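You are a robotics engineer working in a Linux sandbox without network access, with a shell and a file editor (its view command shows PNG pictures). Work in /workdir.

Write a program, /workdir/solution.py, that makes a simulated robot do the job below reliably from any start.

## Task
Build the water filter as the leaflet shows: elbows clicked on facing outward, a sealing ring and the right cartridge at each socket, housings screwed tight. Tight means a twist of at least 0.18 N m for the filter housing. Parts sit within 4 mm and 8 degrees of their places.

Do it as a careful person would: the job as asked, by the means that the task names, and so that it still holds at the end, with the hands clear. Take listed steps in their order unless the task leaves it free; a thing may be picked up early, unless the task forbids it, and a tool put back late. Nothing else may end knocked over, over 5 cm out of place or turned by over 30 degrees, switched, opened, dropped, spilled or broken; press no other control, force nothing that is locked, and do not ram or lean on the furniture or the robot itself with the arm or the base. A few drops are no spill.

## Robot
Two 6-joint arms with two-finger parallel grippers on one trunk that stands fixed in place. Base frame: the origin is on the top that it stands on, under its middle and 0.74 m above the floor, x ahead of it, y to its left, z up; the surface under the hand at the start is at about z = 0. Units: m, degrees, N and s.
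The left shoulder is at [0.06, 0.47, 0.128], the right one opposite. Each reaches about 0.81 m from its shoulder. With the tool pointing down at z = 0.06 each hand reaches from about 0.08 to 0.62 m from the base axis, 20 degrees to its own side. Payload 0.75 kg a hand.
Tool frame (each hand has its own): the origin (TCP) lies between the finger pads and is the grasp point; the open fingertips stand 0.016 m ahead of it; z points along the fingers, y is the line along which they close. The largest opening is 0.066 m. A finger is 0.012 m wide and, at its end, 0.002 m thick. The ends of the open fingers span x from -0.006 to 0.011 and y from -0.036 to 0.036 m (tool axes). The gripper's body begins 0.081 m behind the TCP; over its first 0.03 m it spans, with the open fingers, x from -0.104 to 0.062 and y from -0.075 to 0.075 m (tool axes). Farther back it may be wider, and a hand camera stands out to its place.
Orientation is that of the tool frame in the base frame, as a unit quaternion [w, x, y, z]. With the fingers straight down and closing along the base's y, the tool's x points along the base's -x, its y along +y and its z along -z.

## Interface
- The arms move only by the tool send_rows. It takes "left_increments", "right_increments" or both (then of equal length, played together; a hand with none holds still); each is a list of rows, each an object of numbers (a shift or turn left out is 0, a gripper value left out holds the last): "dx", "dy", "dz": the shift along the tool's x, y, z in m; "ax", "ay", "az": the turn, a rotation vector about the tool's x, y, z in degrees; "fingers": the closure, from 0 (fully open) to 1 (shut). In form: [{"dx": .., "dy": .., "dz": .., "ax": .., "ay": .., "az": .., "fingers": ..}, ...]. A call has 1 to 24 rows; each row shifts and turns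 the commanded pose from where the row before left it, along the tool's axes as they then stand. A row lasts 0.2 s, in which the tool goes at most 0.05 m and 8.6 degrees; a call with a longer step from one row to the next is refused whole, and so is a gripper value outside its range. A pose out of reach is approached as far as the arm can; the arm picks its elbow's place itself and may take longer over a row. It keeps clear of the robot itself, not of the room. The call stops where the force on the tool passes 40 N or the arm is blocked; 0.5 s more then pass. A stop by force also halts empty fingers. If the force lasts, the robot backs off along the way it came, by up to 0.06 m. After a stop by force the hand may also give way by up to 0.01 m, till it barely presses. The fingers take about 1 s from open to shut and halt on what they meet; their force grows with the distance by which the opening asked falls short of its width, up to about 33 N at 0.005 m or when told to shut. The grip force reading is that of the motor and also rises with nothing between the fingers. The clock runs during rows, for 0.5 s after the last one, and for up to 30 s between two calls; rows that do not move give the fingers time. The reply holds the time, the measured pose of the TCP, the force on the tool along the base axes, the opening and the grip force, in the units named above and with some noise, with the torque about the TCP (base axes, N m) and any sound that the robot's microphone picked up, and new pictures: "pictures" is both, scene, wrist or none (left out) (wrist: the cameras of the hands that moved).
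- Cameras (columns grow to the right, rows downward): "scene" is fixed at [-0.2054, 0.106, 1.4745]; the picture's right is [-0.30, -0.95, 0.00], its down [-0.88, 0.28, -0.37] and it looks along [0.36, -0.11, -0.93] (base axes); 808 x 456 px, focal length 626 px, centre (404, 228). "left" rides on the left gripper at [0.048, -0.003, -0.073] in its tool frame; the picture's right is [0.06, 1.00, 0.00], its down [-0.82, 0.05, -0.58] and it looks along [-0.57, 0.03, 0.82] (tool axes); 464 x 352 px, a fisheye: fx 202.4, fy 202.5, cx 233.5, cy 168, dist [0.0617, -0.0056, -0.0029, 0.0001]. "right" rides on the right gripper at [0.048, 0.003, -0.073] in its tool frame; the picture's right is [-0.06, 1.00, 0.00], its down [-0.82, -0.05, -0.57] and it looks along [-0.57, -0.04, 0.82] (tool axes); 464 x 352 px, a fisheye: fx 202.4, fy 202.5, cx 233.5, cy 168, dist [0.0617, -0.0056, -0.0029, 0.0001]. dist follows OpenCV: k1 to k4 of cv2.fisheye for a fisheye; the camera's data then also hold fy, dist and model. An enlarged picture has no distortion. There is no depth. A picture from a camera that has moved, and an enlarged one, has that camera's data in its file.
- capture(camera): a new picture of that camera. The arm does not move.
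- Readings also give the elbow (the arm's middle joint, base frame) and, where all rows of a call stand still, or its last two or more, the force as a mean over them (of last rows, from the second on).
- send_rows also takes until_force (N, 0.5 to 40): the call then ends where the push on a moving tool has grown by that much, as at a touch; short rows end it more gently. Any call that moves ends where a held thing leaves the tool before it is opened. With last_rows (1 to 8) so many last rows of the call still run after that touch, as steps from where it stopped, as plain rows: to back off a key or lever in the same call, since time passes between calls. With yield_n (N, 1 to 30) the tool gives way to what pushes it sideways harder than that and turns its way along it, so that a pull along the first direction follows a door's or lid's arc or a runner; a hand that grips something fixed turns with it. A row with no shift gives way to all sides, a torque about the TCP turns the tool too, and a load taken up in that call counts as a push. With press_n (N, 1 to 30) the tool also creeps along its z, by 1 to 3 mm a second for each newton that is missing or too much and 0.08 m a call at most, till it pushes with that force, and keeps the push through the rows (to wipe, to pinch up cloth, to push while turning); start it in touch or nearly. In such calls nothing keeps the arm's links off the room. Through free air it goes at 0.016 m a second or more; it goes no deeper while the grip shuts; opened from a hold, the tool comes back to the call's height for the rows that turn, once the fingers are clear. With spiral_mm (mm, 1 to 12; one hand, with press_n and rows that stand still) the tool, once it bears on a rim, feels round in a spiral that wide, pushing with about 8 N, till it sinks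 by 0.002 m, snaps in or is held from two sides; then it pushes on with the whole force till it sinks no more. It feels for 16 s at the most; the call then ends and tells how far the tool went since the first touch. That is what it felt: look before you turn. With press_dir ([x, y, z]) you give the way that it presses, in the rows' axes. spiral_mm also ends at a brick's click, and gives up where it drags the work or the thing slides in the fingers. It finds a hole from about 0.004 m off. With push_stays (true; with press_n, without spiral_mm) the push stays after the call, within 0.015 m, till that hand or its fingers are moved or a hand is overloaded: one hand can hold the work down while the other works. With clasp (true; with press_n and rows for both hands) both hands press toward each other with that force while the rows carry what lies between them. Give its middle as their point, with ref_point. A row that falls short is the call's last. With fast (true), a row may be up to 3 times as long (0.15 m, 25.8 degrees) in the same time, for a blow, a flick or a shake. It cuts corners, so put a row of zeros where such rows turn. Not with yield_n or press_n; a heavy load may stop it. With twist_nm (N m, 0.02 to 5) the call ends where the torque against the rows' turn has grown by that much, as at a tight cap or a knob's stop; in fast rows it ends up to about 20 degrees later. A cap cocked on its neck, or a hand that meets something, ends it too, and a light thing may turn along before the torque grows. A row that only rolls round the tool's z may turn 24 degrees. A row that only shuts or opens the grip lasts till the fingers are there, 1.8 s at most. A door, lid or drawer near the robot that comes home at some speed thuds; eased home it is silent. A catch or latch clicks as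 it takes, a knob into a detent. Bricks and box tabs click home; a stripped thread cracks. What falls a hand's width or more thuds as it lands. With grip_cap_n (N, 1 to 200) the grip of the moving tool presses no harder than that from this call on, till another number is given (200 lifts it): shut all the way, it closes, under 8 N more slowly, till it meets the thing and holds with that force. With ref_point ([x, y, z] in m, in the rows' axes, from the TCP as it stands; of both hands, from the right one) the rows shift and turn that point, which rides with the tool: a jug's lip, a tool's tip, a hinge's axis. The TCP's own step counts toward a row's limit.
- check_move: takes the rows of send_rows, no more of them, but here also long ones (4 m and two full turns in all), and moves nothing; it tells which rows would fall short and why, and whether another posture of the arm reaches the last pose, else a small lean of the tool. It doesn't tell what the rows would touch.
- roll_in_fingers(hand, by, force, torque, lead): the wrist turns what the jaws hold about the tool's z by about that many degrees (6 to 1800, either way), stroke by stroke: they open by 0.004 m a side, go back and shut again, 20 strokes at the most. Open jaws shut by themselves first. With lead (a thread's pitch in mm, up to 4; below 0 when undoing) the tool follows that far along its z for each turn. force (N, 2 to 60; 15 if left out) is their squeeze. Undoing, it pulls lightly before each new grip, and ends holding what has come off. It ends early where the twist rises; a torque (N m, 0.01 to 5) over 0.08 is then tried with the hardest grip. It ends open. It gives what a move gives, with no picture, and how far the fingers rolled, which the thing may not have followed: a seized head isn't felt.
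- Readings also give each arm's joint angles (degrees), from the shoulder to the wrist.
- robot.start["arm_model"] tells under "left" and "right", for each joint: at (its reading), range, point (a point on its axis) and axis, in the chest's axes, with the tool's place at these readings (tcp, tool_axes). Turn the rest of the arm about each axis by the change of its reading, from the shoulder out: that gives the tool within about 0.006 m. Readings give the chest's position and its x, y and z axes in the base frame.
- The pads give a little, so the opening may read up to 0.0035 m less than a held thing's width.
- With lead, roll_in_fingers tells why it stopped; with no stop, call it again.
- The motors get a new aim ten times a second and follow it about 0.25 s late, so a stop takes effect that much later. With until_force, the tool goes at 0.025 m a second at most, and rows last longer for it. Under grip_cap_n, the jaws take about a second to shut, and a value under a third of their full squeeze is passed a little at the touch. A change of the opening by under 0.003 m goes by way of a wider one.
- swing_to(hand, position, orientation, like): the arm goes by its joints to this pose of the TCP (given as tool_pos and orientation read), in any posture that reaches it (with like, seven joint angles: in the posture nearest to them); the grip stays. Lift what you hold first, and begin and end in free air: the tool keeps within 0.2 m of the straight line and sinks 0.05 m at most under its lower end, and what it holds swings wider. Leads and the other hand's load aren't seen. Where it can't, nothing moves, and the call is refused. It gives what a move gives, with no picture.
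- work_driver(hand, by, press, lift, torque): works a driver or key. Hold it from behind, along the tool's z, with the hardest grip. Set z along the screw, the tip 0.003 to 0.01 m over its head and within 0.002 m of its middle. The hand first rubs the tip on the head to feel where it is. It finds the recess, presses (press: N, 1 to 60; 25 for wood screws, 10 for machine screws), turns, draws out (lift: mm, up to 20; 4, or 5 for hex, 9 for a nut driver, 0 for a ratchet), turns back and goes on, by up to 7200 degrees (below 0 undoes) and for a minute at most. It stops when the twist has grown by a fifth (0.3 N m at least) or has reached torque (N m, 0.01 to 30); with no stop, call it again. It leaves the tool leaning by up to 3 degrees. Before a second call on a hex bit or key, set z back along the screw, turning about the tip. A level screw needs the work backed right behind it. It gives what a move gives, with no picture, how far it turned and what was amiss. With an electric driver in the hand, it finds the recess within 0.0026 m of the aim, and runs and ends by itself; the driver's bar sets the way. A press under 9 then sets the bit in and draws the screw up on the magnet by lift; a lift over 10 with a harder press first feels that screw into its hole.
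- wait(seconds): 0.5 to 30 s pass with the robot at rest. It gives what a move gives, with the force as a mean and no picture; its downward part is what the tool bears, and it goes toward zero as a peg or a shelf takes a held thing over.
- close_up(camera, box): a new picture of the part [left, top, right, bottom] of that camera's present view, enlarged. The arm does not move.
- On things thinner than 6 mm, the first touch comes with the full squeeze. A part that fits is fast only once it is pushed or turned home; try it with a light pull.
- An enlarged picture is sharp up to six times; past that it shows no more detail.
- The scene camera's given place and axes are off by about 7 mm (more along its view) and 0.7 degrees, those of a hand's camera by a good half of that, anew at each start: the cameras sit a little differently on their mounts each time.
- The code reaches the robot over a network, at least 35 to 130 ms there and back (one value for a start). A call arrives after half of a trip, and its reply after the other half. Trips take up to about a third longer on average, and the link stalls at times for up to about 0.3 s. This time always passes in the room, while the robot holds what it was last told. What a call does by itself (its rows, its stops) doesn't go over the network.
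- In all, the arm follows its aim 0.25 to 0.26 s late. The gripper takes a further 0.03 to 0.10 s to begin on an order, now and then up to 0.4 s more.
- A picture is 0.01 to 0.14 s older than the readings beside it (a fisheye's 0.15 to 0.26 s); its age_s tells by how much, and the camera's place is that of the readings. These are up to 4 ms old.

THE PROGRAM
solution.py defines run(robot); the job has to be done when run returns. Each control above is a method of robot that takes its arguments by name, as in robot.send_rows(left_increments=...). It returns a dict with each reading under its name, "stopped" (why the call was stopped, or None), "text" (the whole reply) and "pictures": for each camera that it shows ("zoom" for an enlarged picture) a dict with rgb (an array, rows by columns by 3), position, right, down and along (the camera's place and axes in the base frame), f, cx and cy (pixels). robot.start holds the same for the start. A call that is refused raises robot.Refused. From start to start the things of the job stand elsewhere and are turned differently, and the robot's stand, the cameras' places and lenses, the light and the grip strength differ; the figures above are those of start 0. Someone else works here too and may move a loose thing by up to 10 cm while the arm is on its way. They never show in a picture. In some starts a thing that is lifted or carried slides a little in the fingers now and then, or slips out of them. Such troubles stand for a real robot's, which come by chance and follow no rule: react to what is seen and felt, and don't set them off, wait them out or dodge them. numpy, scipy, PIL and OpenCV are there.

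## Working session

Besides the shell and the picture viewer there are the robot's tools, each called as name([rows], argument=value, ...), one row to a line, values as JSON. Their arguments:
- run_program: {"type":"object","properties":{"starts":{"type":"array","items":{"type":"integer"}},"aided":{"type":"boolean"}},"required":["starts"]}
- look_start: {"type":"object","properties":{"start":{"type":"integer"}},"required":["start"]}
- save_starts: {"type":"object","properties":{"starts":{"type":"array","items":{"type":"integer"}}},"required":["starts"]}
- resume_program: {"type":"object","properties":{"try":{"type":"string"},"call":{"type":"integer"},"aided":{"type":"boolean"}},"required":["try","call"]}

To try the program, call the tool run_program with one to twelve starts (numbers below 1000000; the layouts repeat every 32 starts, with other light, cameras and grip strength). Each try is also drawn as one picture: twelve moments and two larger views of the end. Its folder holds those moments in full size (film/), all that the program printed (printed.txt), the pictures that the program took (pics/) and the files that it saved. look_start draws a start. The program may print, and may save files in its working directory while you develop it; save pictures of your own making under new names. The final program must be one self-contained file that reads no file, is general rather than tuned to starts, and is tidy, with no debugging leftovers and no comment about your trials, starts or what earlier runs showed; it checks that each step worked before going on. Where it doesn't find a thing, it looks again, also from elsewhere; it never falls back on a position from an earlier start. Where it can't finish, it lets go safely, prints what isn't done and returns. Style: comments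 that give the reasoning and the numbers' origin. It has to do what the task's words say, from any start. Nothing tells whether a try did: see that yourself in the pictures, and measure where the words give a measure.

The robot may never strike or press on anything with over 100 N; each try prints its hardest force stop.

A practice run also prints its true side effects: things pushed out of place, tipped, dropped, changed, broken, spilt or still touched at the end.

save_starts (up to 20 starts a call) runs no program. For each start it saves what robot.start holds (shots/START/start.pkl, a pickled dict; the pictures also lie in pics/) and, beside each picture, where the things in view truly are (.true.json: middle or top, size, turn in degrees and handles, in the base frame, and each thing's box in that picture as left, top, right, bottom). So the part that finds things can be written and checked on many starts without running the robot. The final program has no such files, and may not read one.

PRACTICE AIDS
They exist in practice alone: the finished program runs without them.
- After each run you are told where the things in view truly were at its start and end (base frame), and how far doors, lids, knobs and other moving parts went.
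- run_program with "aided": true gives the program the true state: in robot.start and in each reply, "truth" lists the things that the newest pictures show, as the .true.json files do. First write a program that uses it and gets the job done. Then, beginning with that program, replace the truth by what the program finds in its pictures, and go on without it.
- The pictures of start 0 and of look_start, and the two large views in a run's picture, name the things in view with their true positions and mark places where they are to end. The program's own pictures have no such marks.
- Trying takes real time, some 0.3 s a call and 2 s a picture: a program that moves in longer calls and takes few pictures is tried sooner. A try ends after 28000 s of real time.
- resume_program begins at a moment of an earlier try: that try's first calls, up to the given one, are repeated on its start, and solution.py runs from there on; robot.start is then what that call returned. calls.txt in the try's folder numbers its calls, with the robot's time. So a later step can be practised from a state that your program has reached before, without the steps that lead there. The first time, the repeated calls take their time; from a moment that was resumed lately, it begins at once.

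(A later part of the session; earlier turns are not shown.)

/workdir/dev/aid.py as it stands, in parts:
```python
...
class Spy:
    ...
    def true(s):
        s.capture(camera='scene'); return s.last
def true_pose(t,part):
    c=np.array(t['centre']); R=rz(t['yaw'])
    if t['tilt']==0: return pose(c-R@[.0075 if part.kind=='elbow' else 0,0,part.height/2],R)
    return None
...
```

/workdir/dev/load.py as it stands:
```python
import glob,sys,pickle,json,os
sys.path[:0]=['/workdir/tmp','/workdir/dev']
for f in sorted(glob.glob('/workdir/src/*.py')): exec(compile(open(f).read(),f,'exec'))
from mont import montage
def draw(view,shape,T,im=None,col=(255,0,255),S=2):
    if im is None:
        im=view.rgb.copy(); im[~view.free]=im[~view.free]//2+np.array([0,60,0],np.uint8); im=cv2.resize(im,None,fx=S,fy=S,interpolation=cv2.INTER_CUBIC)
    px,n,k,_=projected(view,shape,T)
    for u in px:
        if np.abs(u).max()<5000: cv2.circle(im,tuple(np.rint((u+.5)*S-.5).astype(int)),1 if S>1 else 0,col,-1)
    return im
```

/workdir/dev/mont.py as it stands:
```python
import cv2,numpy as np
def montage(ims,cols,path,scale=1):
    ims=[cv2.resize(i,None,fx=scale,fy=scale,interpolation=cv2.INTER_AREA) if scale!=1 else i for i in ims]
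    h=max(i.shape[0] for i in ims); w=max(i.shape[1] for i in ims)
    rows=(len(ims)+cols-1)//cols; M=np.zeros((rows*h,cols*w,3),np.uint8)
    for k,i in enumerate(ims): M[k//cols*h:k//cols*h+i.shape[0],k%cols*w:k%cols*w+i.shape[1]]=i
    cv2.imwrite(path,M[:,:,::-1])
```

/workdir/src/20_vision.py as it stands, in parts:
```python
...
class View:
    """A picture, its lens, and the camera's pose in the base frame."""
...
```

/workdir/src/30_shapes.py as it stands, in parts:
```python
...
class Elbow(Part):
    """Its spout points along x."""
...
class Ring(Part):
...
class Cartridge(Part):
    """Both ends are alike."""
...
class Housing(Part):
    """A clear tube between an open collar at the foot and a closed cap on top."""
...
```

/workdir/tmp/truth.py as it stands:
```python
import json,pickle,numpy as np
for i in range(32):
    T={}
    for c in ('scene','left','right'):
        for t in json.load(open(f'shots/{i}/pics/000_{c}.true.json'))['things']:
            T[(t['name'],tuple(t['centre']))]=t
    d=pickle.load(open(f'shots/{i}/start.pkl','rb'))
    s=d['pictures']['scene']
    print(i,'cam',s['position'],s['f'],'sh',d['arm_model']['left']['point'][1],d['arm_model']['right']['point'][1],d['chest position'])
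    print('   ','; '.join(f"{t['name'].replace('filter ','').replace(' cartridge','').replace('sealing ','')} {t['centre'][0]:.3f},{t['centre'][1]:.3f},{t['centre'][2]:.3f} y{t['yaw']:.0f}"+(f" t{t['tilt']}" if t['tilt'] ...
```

View /workdir/tmp/a.png

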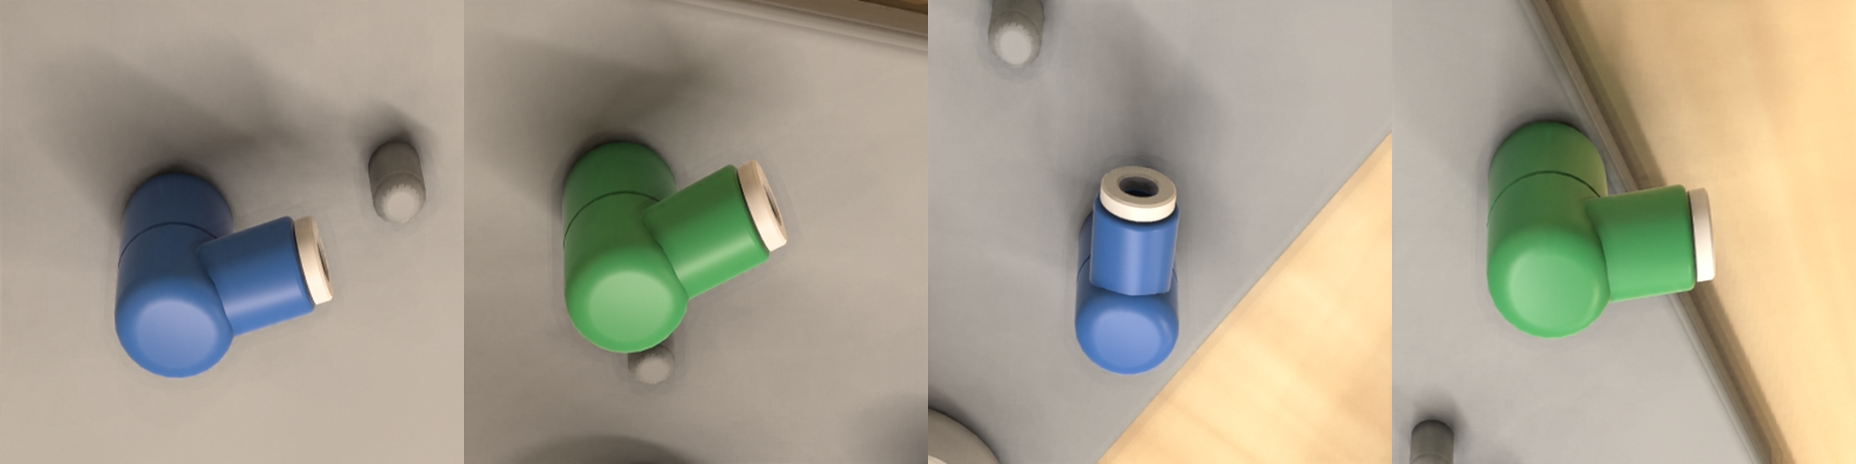

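```bash
cd /workdir && python tmp/truth.py | head -80; cat dev/geomfit.py
```

```text
0 cam [-0.2054  0.106   1.4745] 626.4 sh [0.06, 0.47, 0.0] [0.06, -0.47, 0.0] [0.0, 0.0001, 0.1279]
    blue elbow 0.356,-0.187,0.009 y-19 t93; carbon 0.406,0.182,0.065 y-72; base 0.254,0.008,0.027 y166; housing 0.426,-0.239,0.075 y-5; housing 0.427,-0.343,0.075 y123; housing 0.526,-0.515,0.027 y-137 t90; green elbow 0.292,-0.396,0.028 y-156; leaflet 0.614,-0.072,0.133 y-86; membrane 0.420,0.341,0.065 y49; peg board 0.359,-0.335,0.012 y-91; ribbed board 0.329,0.289,0.014 y-108; ring 0.288,0.389,0.023 y72; ring 0.262,0.311,0.023 y72; ring 0.237,0.233,0.023 y72; sediment 0.333,0.296,0.065 y31
1 cam [-0.1208 -0.0524  1.0289] 605.0 sh [0.06, 0.47, 0.0] [0.06, -0.47, 0.0] [0.0001, 0.0002, 0.128]
    blue elbow 0.242,-0.192,0.009 y6 t93; carbon 0.383,0.135,0.053 y43; base 0.221,-0.072,0.027 y-172; housing 0.445,-0.164,0.027 y2 t90; housing 0.309,-0.324,0.075 y-14; housing 0.407,-0.407,0.075 y106; green elbow 0.199,-0.361,0.009 y-171 t93; leaflet 0.620,-0.039,0.133 y-89; membrane 0.434,0.357,0.065 y6; peg board 0.348,-0.363,0.012 y-91; ribbed board 0.343,0.288,0.014 y-100; ring 0.289,0.381,0.023 y80; ring 0.274,0.300,0.023 y80; ring 0.259,0.220,0.023 y80; sediment 0.420,0.282,0.065 y-113
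2 cam [-0.011  -0.1153  1.0583] 596.4 sh [0.06, 0.47, 0.0] [0.06, -0.47, 0.0] [-0.0, -0.0, 0.1279]
    blue elbow 0.203,-0.216,0.016 y-156; carbon 0.374,0.112,0.041 y-36 t75; base 0.320,-0.042,0.027 y-90; housing 0.388,-0.237,0.075 y94; housing 0.320,-0.270,0.075 y92; housing 0.371,-0.446,0.075 y-7; green elbow 0.236,-0.384,0.028 y38; leaflet 0.629,-0.111,0.133 y-90; membrane 0.371,0.362,0.065 y98; peg board 0.354,-0.326,0.012 y-86; ribbed board 0.342,0.270,0.014 y-102; ring 0.291,0.365,0.023 y78; ring 0.273,0.285,0.023 y78; ring 0.256,0.205,0.023 y78; sediment 0.333,0.249,0.065 y-145
3 cam [ 0.065  -0.0059  1.116 ] 540.5 sh [0.06, 0.47, 0.0] [0.06, -0.47, 0.0] [-0.0001, -0.0002, 0.1279]
    blue elbow 0.199,-0.285,0.016 y-17; carbon 0.319,0.092,0.053 y163; base 0.231,-0.063,0.027 y4; housing 0.428,-0.320,0.075 y79; housing 0.307,-0.342,0.075 y-164; housing 0.449,-0.430,0.075 y98; green elbow 0.245,-0.351,0.028 y97; leaflet 0.620,-0.011,0.133 y-87; membrane 0.341,0.397,0.065 y-117; peg board 0.356,-0.337,0.012 y-90; ribbed board 0.330,0.291,0.014 y-101; ring 0.277,0.385,0.023 y79; ring 0.262,0.304,0.023 y79; ring 0.246,0.224,0.023 y79; sediment 0.370,0.283,0.065 y79
4 cam [ 0.0514 -0.1206  1.0558] 602.7 sh [0.06, 0.47, 0.0] [0.06, -0.47, 0.0] [0.0, 0.0001, 0.1279]
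    blue elbow 0.199,-0.259,0.009 y-67 t93; carbon 0.369,0.145,0.065 y-147; base 0.307,-0.048,0.027 y-18; housing 0.500,-0.127,0.027 y178 t90; housing 0.370,-0.318,0.075 y120; housing 0.440,-0.456,0.075 y18; green elbow 0.178,-0.344,0.016 y-147 t180; leaflet 0.618,-0.033,0.133 y-91; membrane 0.369,0.311,0.065 y-112; peg board 0.359,-0.334,0.012 y-90; ribbed board 0.368,0.218,0.014 y-93; ring 0.302,0.304,0.023 y87; ring 0.298,0.222,0.023 y87; ring 0.294,0.140,0.023 y87; sediment 0.440,0.215,0.065 y-155
5 cam [ 0.0116 -0.1609  1.0887] 533.9 sh [0.06, 0.47, 0.0] [0.06, -0.47, 0.0] [-0.0, -0.0001, 0.1281]
    blue elbow 0.295,-0.208,0.028 y133; carbon 0.414,0.160,0.065 y-155; base 0.348,-0.031,0.027 y43; housing 0.412,-0.256,0.075 y-150; housing 0.315,-0.379,0.075 y-162; housing 0.313,-0.492,0.063 y-149; green elbow 0.180,-0.273,0.009 y108 t93; leaflet 0.634,0.035,0.133 y-90; membrane 0.423,0.347,0.065 y-140; peg board 0.335,-0.333,0.012 y-98; ribbed board 0.320,0.274,0.014 y-100; ring 0.266,0.367,0.023 y80; ring 0.251,0.286,0.023 y80; ring 0.236,0.206,0.023 y80; sediment 0.390,0.248,0.065 y-82
6 cam [ 0.0629 -0.0942  1.0572] 626.4 sh [0.06, 0.47, 0.0] [0.06, -0.47, 0.0] [-0.0001, 0.0001, 0.128]
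    blue elbow 0.302,-0.262,0.028 y147; carbon 0.418,0.081,0.053 y-20; base 0.297,-0.042,0.027 y-9; housing 0.411,-0.214,0.075 y86; housing 0.428,-0.301,0.075 y-162; housing 0.339,-0.397,0.075 y-97; green elbow 0.200,-0.386,0.016 y-129; leaflet 0.615,-0.054,0.133 y-91; membrane 0.408,0.339,0.065 y-107; peg board 0.365,-0.298,0.012 y-94; ribbed board 0.308,0.267,0.014 y-97; ring 0.248,0.356,0.023 y83; ring 0.239,0.275,0.023 y83; ring 0.230,0.193,0.023 y83; sediment 0.421,0.252,0.065 y137
7 cam [-0.2539 -0.1616  1.335 ] 626.4 sh [0.06, 0.47, 0.0] [0.06, -0.47, 0.0] [0.0002, -0.0002, 0.1279]
    blue elbow 0.190,-0.276,0.016 y-53; carbon 0.364,0.061,0.015 y-178 t90; base 0.193,-0.048,0.027 y68; housing 0.369,-0.214,0.075 y11; housing 0.430,-0.320,0.075 y1; housing 0.368,-0.422,0.075 y125; green elbow 0.207,-0.377,0.016 y133; leaflet 0.625,-0.050,0.133 y-90; membrane 0.349,0.349,0.065 y-93; peg board 0.356,-0.337,0.012 y-90; ribbed board 0.352,0.261,0.014 y-86; ring 0.277,0.338,0.023 y94; ring 0.282,0.256,0.023 y94; ring 0.288,0.175,0.023 y94; sediment 0.368,0.246,0.065 y-131
8 cam [-0.0978  0.1696  1.4582] 626.4 sh [0.06, 0.47, 0.0] [0.06, -0.47, 0.0] [-0.0, -0.0001, 0.1281]
    blue elbow 0.243,-0.266,0.028 y126; carbon 0.386,0.148,0.065 y93; base 0.320,-0.009,0.027 y-19; housing 0.406,-0.223,0.075 y120; housing 0.473,-0.332,0.075 y8; housing 0.513,-0.481,0.027 y-146 t90; green elbow 0.275,-0.315,0.028 y104; leaflet 0.616,0.000,0.133 y-93; membrane 0.419,0.338,0.065 y176; peg board 0.349,-0.312,0.012 y-84; ribbed board 0.337,0.256,0.014 y-87; ring 0.262,0.334,0.023 y93; ring 0.267,0.252,0.023 y93; ring 0.271,0.170,0.023 y93; sediment 0.342,0.241,0.065 y144
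9 cam [-0.4211  1.0921  1.3715] 626.4 sh [0.06, 0.47, 0.0] [0.06, -0.47, 0.0] [-0.0001, 0.0001, 0.128]
    blue elbow 0.296,-0.293,0.028 y16; carbon 0.445,0.173,0.065 y-83; base 0.284,-0.046,0.027 y51; housing 0.449,-0.248,0.075 y-18; housing 0.445,-0.338,0.075 y54; housing 0.342,-0.438,0.075 y86; green elbow 0.307,-0.363,0.028 y-125; leaflet 0.616,-0.017,0.133 y-94; membrane 0.454,0.465,0.015 y171 t90; peg board 0.356,-0.337,0.012 y-90; ribbed board 0.345,0.266,0.014 y-93; ring 0.280,0.352,0.023 y87; ring 0.275,0.270,0.023 y87; ring 0.270,0.188,0.023 y87; sediment 0.459,0.263,0.065 y-65
10 cam [-0.1075 -0.27    1.4084] 626.4 sh [0.06, 0.47, 0.0] [0.06, -0.47, 0.0] [0.0, 0.0, 0.128]
    blue elbow 0.187,-0.207,0.009 y-77 t93; carbon 0.456,0.125,0.065 y-101; base 0.248,-0.072,0.027 y3; housing 0.408,-0.214,0.075 y-2; housing 0.383,-0.315,0.075 y86; housing 0.418,-0.405,0.075 y-33; green elbow 0.289,-0.305,0.028 y141; leaflet 0.615,-0.049,0.133 y-93; membrane 0.431,0.428,0.015 y-13 t90; peg board 0.343,-0.313,0.012 y-94; ribbed board 0.343,0.228,0.014 y-95; ring 0.280,0.315,0.023 y85; ring 0.273,0.234,0.023 y85; ring 0.266,0.152,0.023 y85; sediment 0.426,0.225,0.065 y-18
11 cam [-0.2038 -0.0945  1.4286] 626.4 sh [0.06, 0.47, 0.0] [0.06, -0.47, 0.0] [-0.0001, 0.0, 0.1279]
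    blue elbow 0.309,-0.205,0.016 y103; carbon 0.389,0.125,0.065 y-86; base 0.320,-0.042,0.027 y29; housing 0.378,-0.270,0.075 y-103; housing 0.531,-0.369,0.028 y-92 t90; housing 0.371,-0.545,0.027 y-1 t90; green elbow 0.286,-0.400,0.028 y0; leaflet 0.606,-0.070,0.133 y-93; membrane 0.359,0.382,0.053 y-127; peg board 0.343,-0.337,0.012 y-92; ribbed board 0.356,0.237,0.014 y-89; ring 0.285,0.319,0.023 y91; ring 0.286,0.237,0.023 y91; ring 0.287,0.155,0.023 y91; sediment 0.548,0.245,0.015 y94 t90
12 cam [-0.1476 -0.0948  1.1046] 626.4 sh [0.06, 0.47, 0.0] [0.06, -0.47, 0.0] [0.0, -0.0, 0.128]
    blue elbow 0.188,-0.224,0.016 y-74; carbon 0.368,0.155,0.065 y120; base 0.243,-0.003,0.027 y-167; housing 0.313,-0.300,0.075 y-132; housing 0.396,-0.337,0.075 y90; housing 0.338,-0.552,0.027 y2 t90; green elbow 0.205,-0.345,0.016 y114; leaflet 0.611,-0.068,0.133 y-90; membrane 0.364,0.337,0.065 y-11; peg board 0.356,-0.337,0.012 y-90; ribbed board 0.330,0.287,0.014 y-112; ring 0.295,0.389,0.023 y68; ring 0.265,0.313,0.023 y68; ring 0.234,0.237,0.023 y68; sediment 0.400,0.252,0.065 y132
13 cam [-0.2183 -0.0685  1.4613] 626.4 sh [0.06, 0.47, 0.0] [0.06, -0.47, 0.0] [-0.0, -0.0002, 0.128]
    blue elbow 0.337,-0.230,0.028 y-74; carbon 0.396,0.123,0.065 y-116; base 0.239,-0.055,0.027 y163; housing 0.443,-0.223,0.075 y7; housing 0.361,-0.307,0.075 y86; housing 0.369,-0.540,0.028 y177 t90; green elbow 0.266,-0.356,0.028 y-172; leaflet 0.614,-0.091,0.133 y-86; membrane 0.388,0.415,0.053 y-170; peg board 0.356,-0.340,0.012 y-88; ribbed board 0.334,0.209,0.014 y-101; ring 0.280,0.303,0.023 y79; ring 0.265,0.222,0.023 y79; ring 0.249,0.142,0.023 y79; sediment 0.428,0.197,0.065 y108
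14 cam [-0.0246 -0.1579  1.0795] 537.5 sh [0.06, 0.47, 0.0] [0.06, -0.47, 0.0] [-0.0003, 0.0001, 0.1279]
    blue elbow 0.315,-0.318,0.028 y-104; carbon 0.432,0.066,0.015 y10 t90; base 0.170,-0.040,0.027 y74; housing 0.546,-0.338,0.027 y95 t90; housing 0.397,-0.370,0.075 y94; housing 0.370,-0.458,0.075 y12; green elbow 0.256,-0.380,0.028 y15; leaflet 0.605,0.047,0.133 y-85; membrane 0.356,0.371,0.065 y48; peg board 0.357,-0.373,0.012 y-86; ribbed board 0.341,0.259,0.014 y-86; ring 0.266,0.336,0.023 y94; ring 0.271,0.255,0.023 y94; ring 0.277,0.173,0.023 y94; sediment 0.340,0.261,0.065 y47
15 cam [ 0.0841 -0.0921  1.132 ] 543.6 sh [0.06, 0.47, 0.0] [0.06, -0.47, 0.0] [-0.0, 0.0001, 0.128]
    blue elbow 0.284,-0.255,0.028 y35; carbon 0.389,0.129,0.065 y83; base 0.326,-0.065,0.027 y21; housing 0.377,-0.252,0.075 y96; housing 0.450,-0.341,0.075 y-146; housing 0.379,-0.506,0.063 y-31; green elbow 0.223,-0.325,0.028 y167; leaflet 0.629,-0.077,0.133 y-90; membrane 0.408,0.415,0.053 y69; peg board 0.346,-0.342,0.012 y-84; ribbed board 0.358,0.208,0.014 y-97; ring 0.298,0.298,0.023 y83; ring 0.288,0.216,0.023 y83; ring 0.278,0.135,0.023 y83; sediment 0.397,0.203,0.065 y83
16 cam [-0.0854 -0.0314  1.1334] 626.4 sh [0.06, 0.47, 0.0] [0.06, -0.47, 0.0] [0.0, 0.0002, 0.128]
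    blue elbow 0.246,-0.302,0.028 y-166; carbon 0.410,0.137,0.053 y-22; base 0.349,-0.066,0.027 y-161; housing 0.349,-0.239,0.075 y-100; housing 0.473,-0.343,0.075 y6; housing 0.375,-0.548,0.028 y16 t90; green elbow 0.256,-0.431,0.028 y-171; leaflet 0.629,-0.051,0.133 y-89; membrane 0.534,0.395,0.015 y-85 t90; peg board 0.356,-0.337,0.012 y-90; ribbed board 0.346,0.277,0.014 y-89; ring 0.274,0.357,0.023 y91; ring 0.276,0.275,0.023 y91; ring 0.278,0.193,0.023 y91; sediment 0.386,0.278,0.065 y91
17 cam [-0.1805  0.0113  1.3838] 626.4 sh [0.06, 0.47, 0.0] [0.06, -0.47, 0.0] [0.0, -0.0, 0.1278]
    blue elbow 0.329,-0.240,0.028 y69; carbon 0.425,0.117,0.065 y4; base 0.276,-0.077,0.027 y-179; housing 0.451,-0.263,0.075 y-73; housing 0.530,-0.415,0.028 y-102 t90; housing 0.366,-0.504,0.063 y107; green elbow 0.330,-0.326,0.028 y-19; leaflet 0.627,-0.018,0.133 y-91; membrane 0.425,0.316,0.065 y-100; peg board 0.350,-0.339,0.012 y-99; ribbed board 0.316,0.231,0.014 y-89; ring 0.245,0.312,0.023 y91; ring 0.246,0.230,0.023 y91; ring 0.247,0.148,0.023 y91; sediment 0.307,0.252,0.065 y-99
18 cam [0.0622 0.0384 1.1412] 521.9 sh [0.06, 0.47, 0.0] [0.06, -0.47, 0.0] [0.0, -0.0002, 0.128]
    blue elbow 0.284,-0.240,0.028 y36; carbon 0.478,0.100,0.053 y155; base 0.229,-0.101,0.027 y-11; housing 0.471,-0.242,0.075 y179; housing 0.360,-0.338,0.075 y1; housing 0.415,-0.498,0.063 y-87; green elbow 0.246,-0.352,0.028 y62; leaflet 0.626,-0.044,0.133 y-89; membrane 0.338,0.362,0.065 y169; peg board 0.353,-0.336,0.012 y-90; ribbed board 0.319,0.297,0.014 y-111; ring 0.283,0.399,0.023 y69; ring 0.254,0.322,0.023 y69; ring 0.224,0.246,0.023 y69; sediment 0.388,0.262,0.065 y49
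19 cam [-0.0742 -0.0031  1.4581] 626.4 sh [0.06, 0.47, 0.0] [0.06, -0.47, 0.0] [0.0, 0.0, 0.1281]
    blue elbow 0.293,-0.217,0.028 y97; carbon 0.432,0.107,0.015 y-117 t90; base 0.244,-0.057,0.027 y169; housing 0.528,-0.320,0.028 y-95 t90; housing 0.404,-0.391,0.075 y65; housing 0.386,-0.508,0.063 y-137; green elbow 0.227,-0.372,0.028 y24; leaflet 0.610,0.057,0.133 y-89; membrane 0.463,0.342,0.065 y107; peg board 0.336,-0.318,0.012 y-93; ribbed board 0.311,0.297,0.014 y-117; ring 0.286,0.402,0.023 y63; ring 0.249,0.329,0.023 y63; ring 0.211,0.256,0.023 y63; sediment 0.383,0.266,0.065 y-179
20 cam [-0.1317 -0.36    1.4308] 626.4 sh [0.06, 0.47, 0.0] [0.06, -0.47, 0.0] [0.0002, 0.0002, 0.1278]
    blue elbow 0.255,-0.189,0.009 y-125 t93; carbon 0.459,0.164,0.065 y162; base 0.304,-0.005,0.027 y-25; housing 0.401,-0.242,0.075 y24; housing 0.527,-0.301,0.027 y-88 t90; housing 0.374,-0.540,0.028 y-3 t90; green elbow 0.241,-0.333,0.028 y109; leaflet 0.611,-0.010,0.133 y-91; membrane 0.362,0.412,0.053 y-113; peg board 0.337,-0.341,0.012 y-90; ribbed board 0.356,0.253,0.014 y-90; ring 0.286,0.335,0.023 y90; ring 0.286,0.253,0.023 y90; ring 0.286,0.171,0.023 y90; sediment 0.428,0.250,0.065 y109
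21 cam [ 0.0723 -0.0822  1.1448] 600.2 sh [0.06, 0.47, 0.0] [0.06, -0.47, 0.0] [0.0001, -0.0001, 0.128]
    blue elbow 0.313,-0.313,0.028 y-41; carbon 0.425,0.179,0.065 y113; base 0.286,0.008,0.027 y6; housing 0.476,-0.299,0.075 y-88; housing 0.354,-0.379,0.075 y94; housing 0.445,-0.504,0.063 y-98; green elbow 0.271,-0.398,0.028 y133; leaflet 0.622,-0.043,0.133 y-89; membrane 0.358,0.384,0.065 y161; peg board 0.366,-0.348,0.012 y-87; ribbed board 0.314,0.264,0.014 y-92; ring 0.248,0.348,0.023 y88; ring 0.244,0.266,0.023 y88; ring 0.241,0.184,0.023 y88; sediment 0.354,0.262,0.065 y88
22 cam [-0.7091  1.7737  0.9009] 626.4 sh [0.06, 0.47, 0.0] [0.06, -0.47, 0.0] [-0.0001, 0.0001, 0.1278]
    blue elbow 0.203,-0.202,0.016 y-135; carbon 0.390,0.138,0.065 y-18; base 0.310,-0.074,0.027 y-12; housing 0.342,-0.225,0.075 y167; housing 0.372,-0.329,0.075 y-120; housing 0.364,-0.452,0.075 y128; green elbow 0.242,-0.370,0.028 y128; leaflet 0.630,-0.065,0.133 y-89; membrane 0.339,0.404,0.053 y51; peg board 0.366,-0.329,0.012 y-92; ribbed board 0.330,0.220,0.014 y-95; ring 0.267,0.307,0.023 y85; ring 0.260,0.226,0.023 y85; ring 0.253,0.144,0.023 y85; sediment 0.370,0.216,0.065 y85
23 cam [ 0.0698 -0.0175  1.0652] 513.4 sh [0.06, 0.47, 0.0] [0.06, -0.47, 0.0] [-0.0001, 0.0001, 0.1281]
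    blue elbow 0.262,-0.188,0.016 y12; carbon 0.432,0.142,0.065 y48; base 0.276,-0.011,0.027 y-9; housing 0.434,-0.165,0.063 y105; housing 0.345,-0.369,0.075 y113; housing 0.318,-0.463,0.075 y96; green elbow 0.230,-0.339,0.028 y97; leaflet 0.613,-0.078,0.133 y-92; membrane 0.343,0.307,0.065 y99; peg board 0.329,-0.357,0.012 y-92; ribbed board 0.342,0.227,0.014 y-94; ring 0.278,0.313,0.023 y86; ring 0.273,0.232,0.023 y86; ring 0.267,0.150,0.023 y86; sediment 0.428,0.230,0.065 y63
24 cam [-0.1081  0.1142  1.4199] 626.4 sh [0.06, 0.47, 0.0] [0.06, -0.47, 0.0] [-0.0, -0.0001, 0.1281]
    blue elbow 0.193,-0.217,0.016 y-106; carbon 0.367,0.195,0.065 y63; base 0.242,0.009,0.027 y162; housing 0.319,-0.161,0.063 y89; housing 0.342,-0.325,0.075 y-5; housing 0.385,-0.445,0.075 y-126; green elbow 0.259,-0.337,0.028 y57; leaflet 0.620,-0.041,0.133 y-89; membrane 0.387,0.416,0.053 y114; peg board 0.364,-0.352,0.012 y-94; ribbed board 0.356,0.253,0.014 y-90; ring 0.286,0.335,0.023 y90; ring 0.286,0.253,0.023 y90; ring 0.286,0.171,0.023 y90; sediment 0.396,0.253,0.065 y90
25 cam [0.0827 0.0941 1.1152] 395.0 sh [0.06, 0.47, 0.0] [0.06, -0.47, 0.0] [-0.0001, 0.0001, 0.1279]
    blue elbow 0.327,-0.222,0.028 y-36; carbon 0.446,0.083,0.053 y-5; base 0.241,-0.046,0.027 y33; housing 0.396,-0.250,0.075 y90; housing 0.470,-0.405,0.075 y14; housing 0.417,-0.513,0.063 y-145; green elbow 0.260,-0.358,0.028 y-15; leaflet 0.630,0.028,0.133 y-91; membrane 0.395,0.342,0.065 y90; peg board 0.356,-0.337,0.012 y-90; ribbed board 0.355,0.267,0.014 y-90; ring 0.285,0.349,0.023 y90; ring 0.285,0.267,0.023 y90; ring 0.285,0.185,0.023 y90; sediment 0.395,0.267,0.065 y90
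26 cam [-0.0766 -0.1324  1.0766] 594.8 sh [0.06, 0.47, 0.0] [0.06, -0.47, 0.0] [-0.0, -0.0, 0.1279]
    blue elbow 0.319,-0.230,0.028 y36; carbon 0.468,0.120,0.015 y65 t90; base 0.275,-0.040,0.027 y17; housing 0.392,-0.242,0.075 y90; housing 0.405,-0.408,0.075 y148; housing 0.418,-0.502,0.063 y-95; green elbow 0.242,-0.345,0.028 y94; leaflet 0.616,-0.063,0.133 y-94; membrane 0.404,0.352,0.065 y-138; peg board 0.352,-0.329,0.012 y-90; ribbed board 0.325,0.266,0.014 y-114; ring 0.294,0.369,0.023 y66; ring 0.261,0.295,0.023 y66; ring 0.228,0.220,0.023 y66; sediment 0.395,0.238,0.065 y-104
27 cam [0.0108 0.0964 1.157 ] 531.7 sh [0.06, 0.47, 0.0] [0.06, -0.47, 0.0] [0.0, -0.0, 0.128]
    blue elbow 0.276,-0.197,0.016 y43; carbon 0.403,0.134,0.065 y70; base 0.239,-0.022,0.027 y-163; housing 0.421,-0.257,0.075 y129; housing 0.313,-0.348,0.075 y168; housing 0.307,-0.524,0.027 y179 t90; green elbow 0.238,-0.383,0.028 y83; leaflet 0.580,-0.072,0.133 y-91; membrane 0.470,0.411,0.015 y167 t90; peg board 0.312,-0.332,0.012 y-95; ribbed board 0.335,0.222,0.014 y-90; ring 0.265,0.304,0.023 y90; ring 0.265,0.222,0.023 y90; ring 0.264,0.140,0.023 y90; sediment 0.533,0.213,0.015 y-95 t90
28 cam [-0.0616 -0.0662  1.4296] 626.4 sh [0.06, 0.47, 0.0] [0.06, -0.47, 0.0] [0.0001, 0.0001, 0.1278]
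    blue elbow 0.322,-0.308,0.028 y25; carbon 0.425,0.169,0.065 y-112; base 0.303,-0.045,0.027 y-143; housing 0.450,-0.262,0.075 y-103; housing 0.538,-0.352,0.028 y90 t90; housing 0.448,-0.453,0.075 y73; green elbow 0.360,-0.363,0.028 y-164; leaflet 0.623,-0.060,0.133 y-89; membrane 0.392,0.404,0.053 y-154; peg board 0.349,-0.341,0.012 y-90; ribbed board 0.332,0.263,0.014 y-95; ring 0.270,0.351,0.023 y85; ring 0.262,0.269,0.023 y85; ring 0.255,0.187,0.023 y85; sediment 0.414,0.260,0.065 y-12
29 cam [-0.1534  0.0308  1.4171] 626.4 sh [0.06, 0.47, 0.0] [0.06, -0.47, 0.0] [-0.0001, -0.0, 0.128]
    blue elbow 0.306,-0.272,0.028 y-4; carbon 0.350,0.148,0.065 y26; base 0.375,-0.050,0.027 y-101; housing 0.379,-0.272,0.075 y90; housing 0.325,-0.382,0.075 y53; housing 0.441,-0.450,0.075 y133; green elbow 0.213,-0.408,0.028 y-115; leaflet 0.604,0.049,0.133 y-92; membrane 0.380,0.387,0.065 y34; peg board 0.339,-0.359,0.012 y-90; ribbed board 0.348,0.263,0.014 y-87; ring 0.274,0.342,0.023 y93; ring 0.278,0.260,0.023 y93; ring 0.282,0.178,0.023 y93; sediment 0.388,0.265,0.065 y93
30 cam [ 0.0136 -0.0083  1.2081] 626.4 sh [0.06, 0.47, 0.0] [0.06, -0.47, 0.0] [-0.0001, -0.0001, 0.1279]
    blue elbow 0.291,-0.210,0.028 y-85; carbon 0.355,0.143,0.065 y160; base 0.293,-0.031,0.027 y-26; housing 0.356,-0.225,0.075 y116; housing 0.406,-0.305,0.075 y-89; housing 0.422,-0.522,0.027 y-175 t90; green elbow 0.267,-0.289,0.028 y160; leaflet 0.603,-0.085,0.133 y-87; membrane 0.411,0.445,0.015 y176 t90; peg board 0.336,-0.326,0.012 y-86; ribbed board 0.310,0.247,0.014 y-94; ring 0.247,0.334,0.023 y86; ring 0.241,0.253,0.023 y86; ring 0.234,0.171,0.023 y86; sediment 0.394,0.245,0.065 y-15
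31 cam [0.0898 0.0478 1.0807] 513.9 sh [0.06, 0.47, 0.0] [0.06, -0.47, 0.0] [-0.0001, -0.0002, 0.128]
    blue elbow 0.296,-0.190,0.016 y169; carbon 0.448,0.070,0.053 y-96; base 0.237,-0.038,0.027 y-156; housing 0.546,-0.330,0.027 y-93 t90; housing 0.365,-0.340,0.075 y-45; housing 0.348,-0.434,0.075 y74; green elbow 0.245,-0.353,0.028 y10; leaflet 0.613,-0.023,0.133 y-91; membrane 0.385,0.372,0.065 y-95; peg board 0.339,-0.353,0.012 y-92; ribbed board 0.332,0.277,0.014 y-74; ring 0.242,0.337,0.023 y106; ring 0.264,0.258,0.023 y106; ring 0.287,0.179,0.023 y106; sediment 0.432,0.308,0.065 y58
from basefit import *
from scipy.optimize import least_squares
L=pickle.load(open('/workdir/runs/006_start21/log.pkl','rb'))[1:]
L2=pickle.load(open('/workdir/runs/007_start21/log.pkl','rb'))[:4]
B=pose((.286,.008,0),rz(6)); V=[]
for l in L+L2:
    v=View(l['pic']); sh=mk(G)
    v.free&=cv2.erode((cv2.GaussianBlur(v.rgb,(0,0),3).max(2)>50).astype(np.uint8),np.ones((9,9)))>0
    C=spread_about(B,spread(.008,3),v.pose)
    T=search(v,sh,B,C); f=fit([v],sh,T,C*4,B); V.append([v,f.pose,C*25])
keys=['top','rim','rin','sp','sy','ly','lw','lh']
for it in range(6):
    H=np.zeros((len(keys),)*2); b=np.zeros(len(keys)); tot=[]
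    for e in V:
        v,T,C=e; f=fit([v],mk(G),T,C,B,reaches=(3,2,2)); e[1]=T=f.pose
        px,n,kinds,shift=projected(v,mk(G),T)
        seen=v.shows(px)&v.shows(px+2*n)&v.shows(px-2*n)
        J,off,found=edge_offsets(v,mk(G),T,2,.04); px=px[seen]; n=n[seen]
        D=[]
        for k in keys:
            G2=dict(G); G2[k]+=.0003; p2,n2,_,_=projected(v,mk(G2),T)
            j=np.linalg.norm(px[:,None]-p2[None],axis=2).argmin(1); d=((p2[j]-px)*(n+n2[j])/2).sum(1); D.append(np.clip(d,-.7,.7)/.0003)
        D=np.array(D).T; w=found/(1+(off/.7)**2)**2; tot.append(np.average(off**2,weights=w))
        A=np.linalg.inv((J.T*w)@J); Dp=D-J@A@(J.T*w)@D
        H+=(Dp.T*w)@Dp; b+=(Dp.T*w)@off
    d=np.linalg.solve(H,b)
    for k,x in zip(keys,d): G[k]+=x
    print(np.sqrt(np.mean(tot)),{k:round(G[k]*1000,2) for k in keys})
pickle.dump([(l['side'],l['r'],v.pose,B@inv(T)@v.pose) for l,(v,T,C) in zip(L+L2,V)],open('/workdir/tmp/cal21.pkl','wb'))
ims=[]
for l,(v,T,C) in zip(L2,V[-4:]):
    z=View(l['zoom']); f=fit([z],mk(G),T,spread_about(T,spread(.001,.3),v.pose)); print(np.round(difference(T,f.pose)*1000,1))
    def sh(eye):
        e=mk(G)(eye); e.silhouette(circle(.0215,G['rim'],(-G['sp'],G['sy'])),ANY,.002); e.silhouette(circle(.0225,G['top'],(-G['sp'],G['sy'])),ANY,.002)
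        e.silhouette(lathe((.004,G['top']),(.004,G['top']+.016),centre=(-.108,-.044)),ANY,.001); e.silhouette(circle(.003,.054,(-G['sp'],G['sy'])),ANY,.001)
        e.silhouette(box((-G['sp']-G['lw'],-G['sp']+G['lw']),(G['ly']-G['lh'],G['ly']+G['lh']),(G['top'],)),DARK_INSIDE,.002); return e
    ims.append(draw(z,sh,T,S=1.5))
montage(ims,2,'/workdir/tmp/b.png')
```

```bash
cd /workdir/dev && python - <<'E'
import re
s=open('aid.py').read()
s=s.replace("R=rz(t['yaw'])\n","R=rz(t['yaw']+(180 if part.name=='blue elbow' else 0))\n")
open('aid.py','w').write(s)
E
cat > parts1.py <<'E'
from load import *
def mkview(o):
    name,rgb,T,focal,centre,free,tp,fp=o
    v=View(dict(rgb=rgb,right=T[:3,0],down=T[:3,1],along=T[:3,2],position=T[:3,3],f=focal[0],cx=centre[0]+.5,cy=centre[1]+.5)); v.free=free; return v
P={'blue elbow':Elbow('','blue'),'green elbow':Elbow('','green'),'sealing ring':Ring('',''),'sediment cartridge':Cartridge('','white'),'carbon cartridge':Cartridge('','black'),'membrane cartridge':Cartridge('','blue'),'filter housing':Housing('','')}
if __name__=='__main__':
    ims=[]
    J,out=pickle.load(open(f'../runs/009_start21/log.pkl','rb'))
    for k in (1,2,5,6,8,9):
        o=out[k]; v=mkview(o); ims.append(draw(v,P[o[0]].outline,o[7],S=1.4))
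    montage(ims,3,'../tmp/a.png',1)
E
python parts1.py; python - <<'E'
import json,glob
for t in json.load(open(glob.glob('/workdir/shots/21/pics/*scene.true.json')[0])) if isinstance(json.load(open(glob.glob('/workdir/shots/21/pics/*scene.true.json')[0])),list) else json.load(open(glob.glob('/workdir/shots/21/pics/*scene.true.json')[0])).items(): print(t)
E
```

```text
('time_s', 0.0)
('things', [{'name': 'filter base', 'centre': [0.286, 0.008, 0.027], 'size': [0.27, 0.13, 0.054], 'yaw': 6.0, 'tilt': 0, 'foot_top_z': [0.0, 0.054], 'box': [324, 166, 398, 309]}, {'name': 'sealing ring', 'centre': [0.248, 0.348, 0.023], 'size': [0.057, 0.057, 0.005], 'yaw': 88.0, 'tilt': 0, 'foot_top_z': [0.02, 0.025], 'box': [165, 232, 196, 262]}, {'name': 'sediment cartridge', 'centre': [0.354, 0.262, 0.065], 'size': [0.032, 0.03, 0.105], 'yaw': 88.0, 'tilt': 0, 'foot_top_z': [0.012, 0.117], 'box': [219, 173, 241, 204]}, {'name': 'sealing ring', 'centre': [0.244, 0.266, 0.023], 'size': [0.057, 0.057, 0.005], 'yaw': 88.0, 'tilt': 0, 'foot_top_z': [0.02, 0.025], 'box': [208, 236, 238, 266]}, {'name': 'carbon cartridge', 'centre': [0.425, 0.179, 0.065], 'size': [0.032, 0.03, 0.105], 'yaw': 113.0, 'tilt': 0, 'foot_top_z': [0.012, 0.117], 'box': [258, 138, 287, 171]}, {'name': 'sealing ring', 'centre': [0.241, 0.184, 0.023], 'size': [0.057, 0.057, 0.005], 'yaw': 88.0, 'tilt': 0, 'foot_top_z': [0.02, 0.025], 'box': [251, 240, 281, 270]}, {'name': 'membrane cartridge', 'centre': [0.358, 0.384, 0.065], 'size': [0.032, 0.03, 0.105], 'yaw': 161.0, 'tilt': 0, 'foot_top_z': [0.012, 0.117]}, {'name': 'filter housing', 'centre': [0.476, -0.299, 0.075], 'size': [0.056, 0.056, 0.125], 'yaw': -88.0, 'tilt': 0, 'foot_top_z': [0.012, 0.137], 'box': [507, 114, 549, 164]}, {'name': 'filter housing', 'centre':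 [0.354, -0.379, 0.075], 'size': [0.056, 0.056, 0.125], 'yaw': 94.0, 'tilt': 0, 'foot_top_z': [0.012, 0.137], 'box': [547, 181, 595, 226]}, {'name': 'filter housing', 'centre': [0.445, -0.504, 0.063], 'size': [0.056, 0.056, 0.125], 'yaw': -98.0, 'tilt': 0, 'foot_top_z': [0.0, 0.125], 'box': [608, 138, 662, 186]}, {'name': 'blue elbow', 'centre': [0.313, -0.313, 0.028], 'size': [0.034, 0.019, 0.031], 'yaw': -41.0, 'tilt': 0, 'foot_top_z': [0.012, 0.043], 'box': [522, 221, 538, 235]}, {'name': 'green elbow', 'centre': [0.271, -0.398, 0.028], 'size': [0.034, 0.019, 0.031], 'yaw': 133.0, 'tilt': 0, 'foot_top_z': [0.012, 0.043], 'box': [566, 245, 583, 261]}, {'name': 'ribbed board', 'centre': [0.314, 0.264, 0.014], 'size': [0.25, 0.25, 0.028], 'yaw': -92.0, 'tilt': 0, 'foot_top_z': [0.0, 0.028], 'box': [156, 157, 302, 286]}, {'name': 'leaflet', 'centre': [0.622, -0.043, 0.133], 'size': [0.42, 0.193, 0.265], 'yaw': -89.0, 'tilt': 0, 'foot_top_z': [0.0, 0.265], 'box': [272, 0, 519, 125]}, {'name': 'peg board', 'centre': [0.366, -0.348, 0.012], 'size': [0.25, 0.25, 0.024], 'yaw': -87.0, 'tilt': 0, 'foot_top_z': [0.0, 0.024], 'box': [479, 145, 613, 270]}])
```

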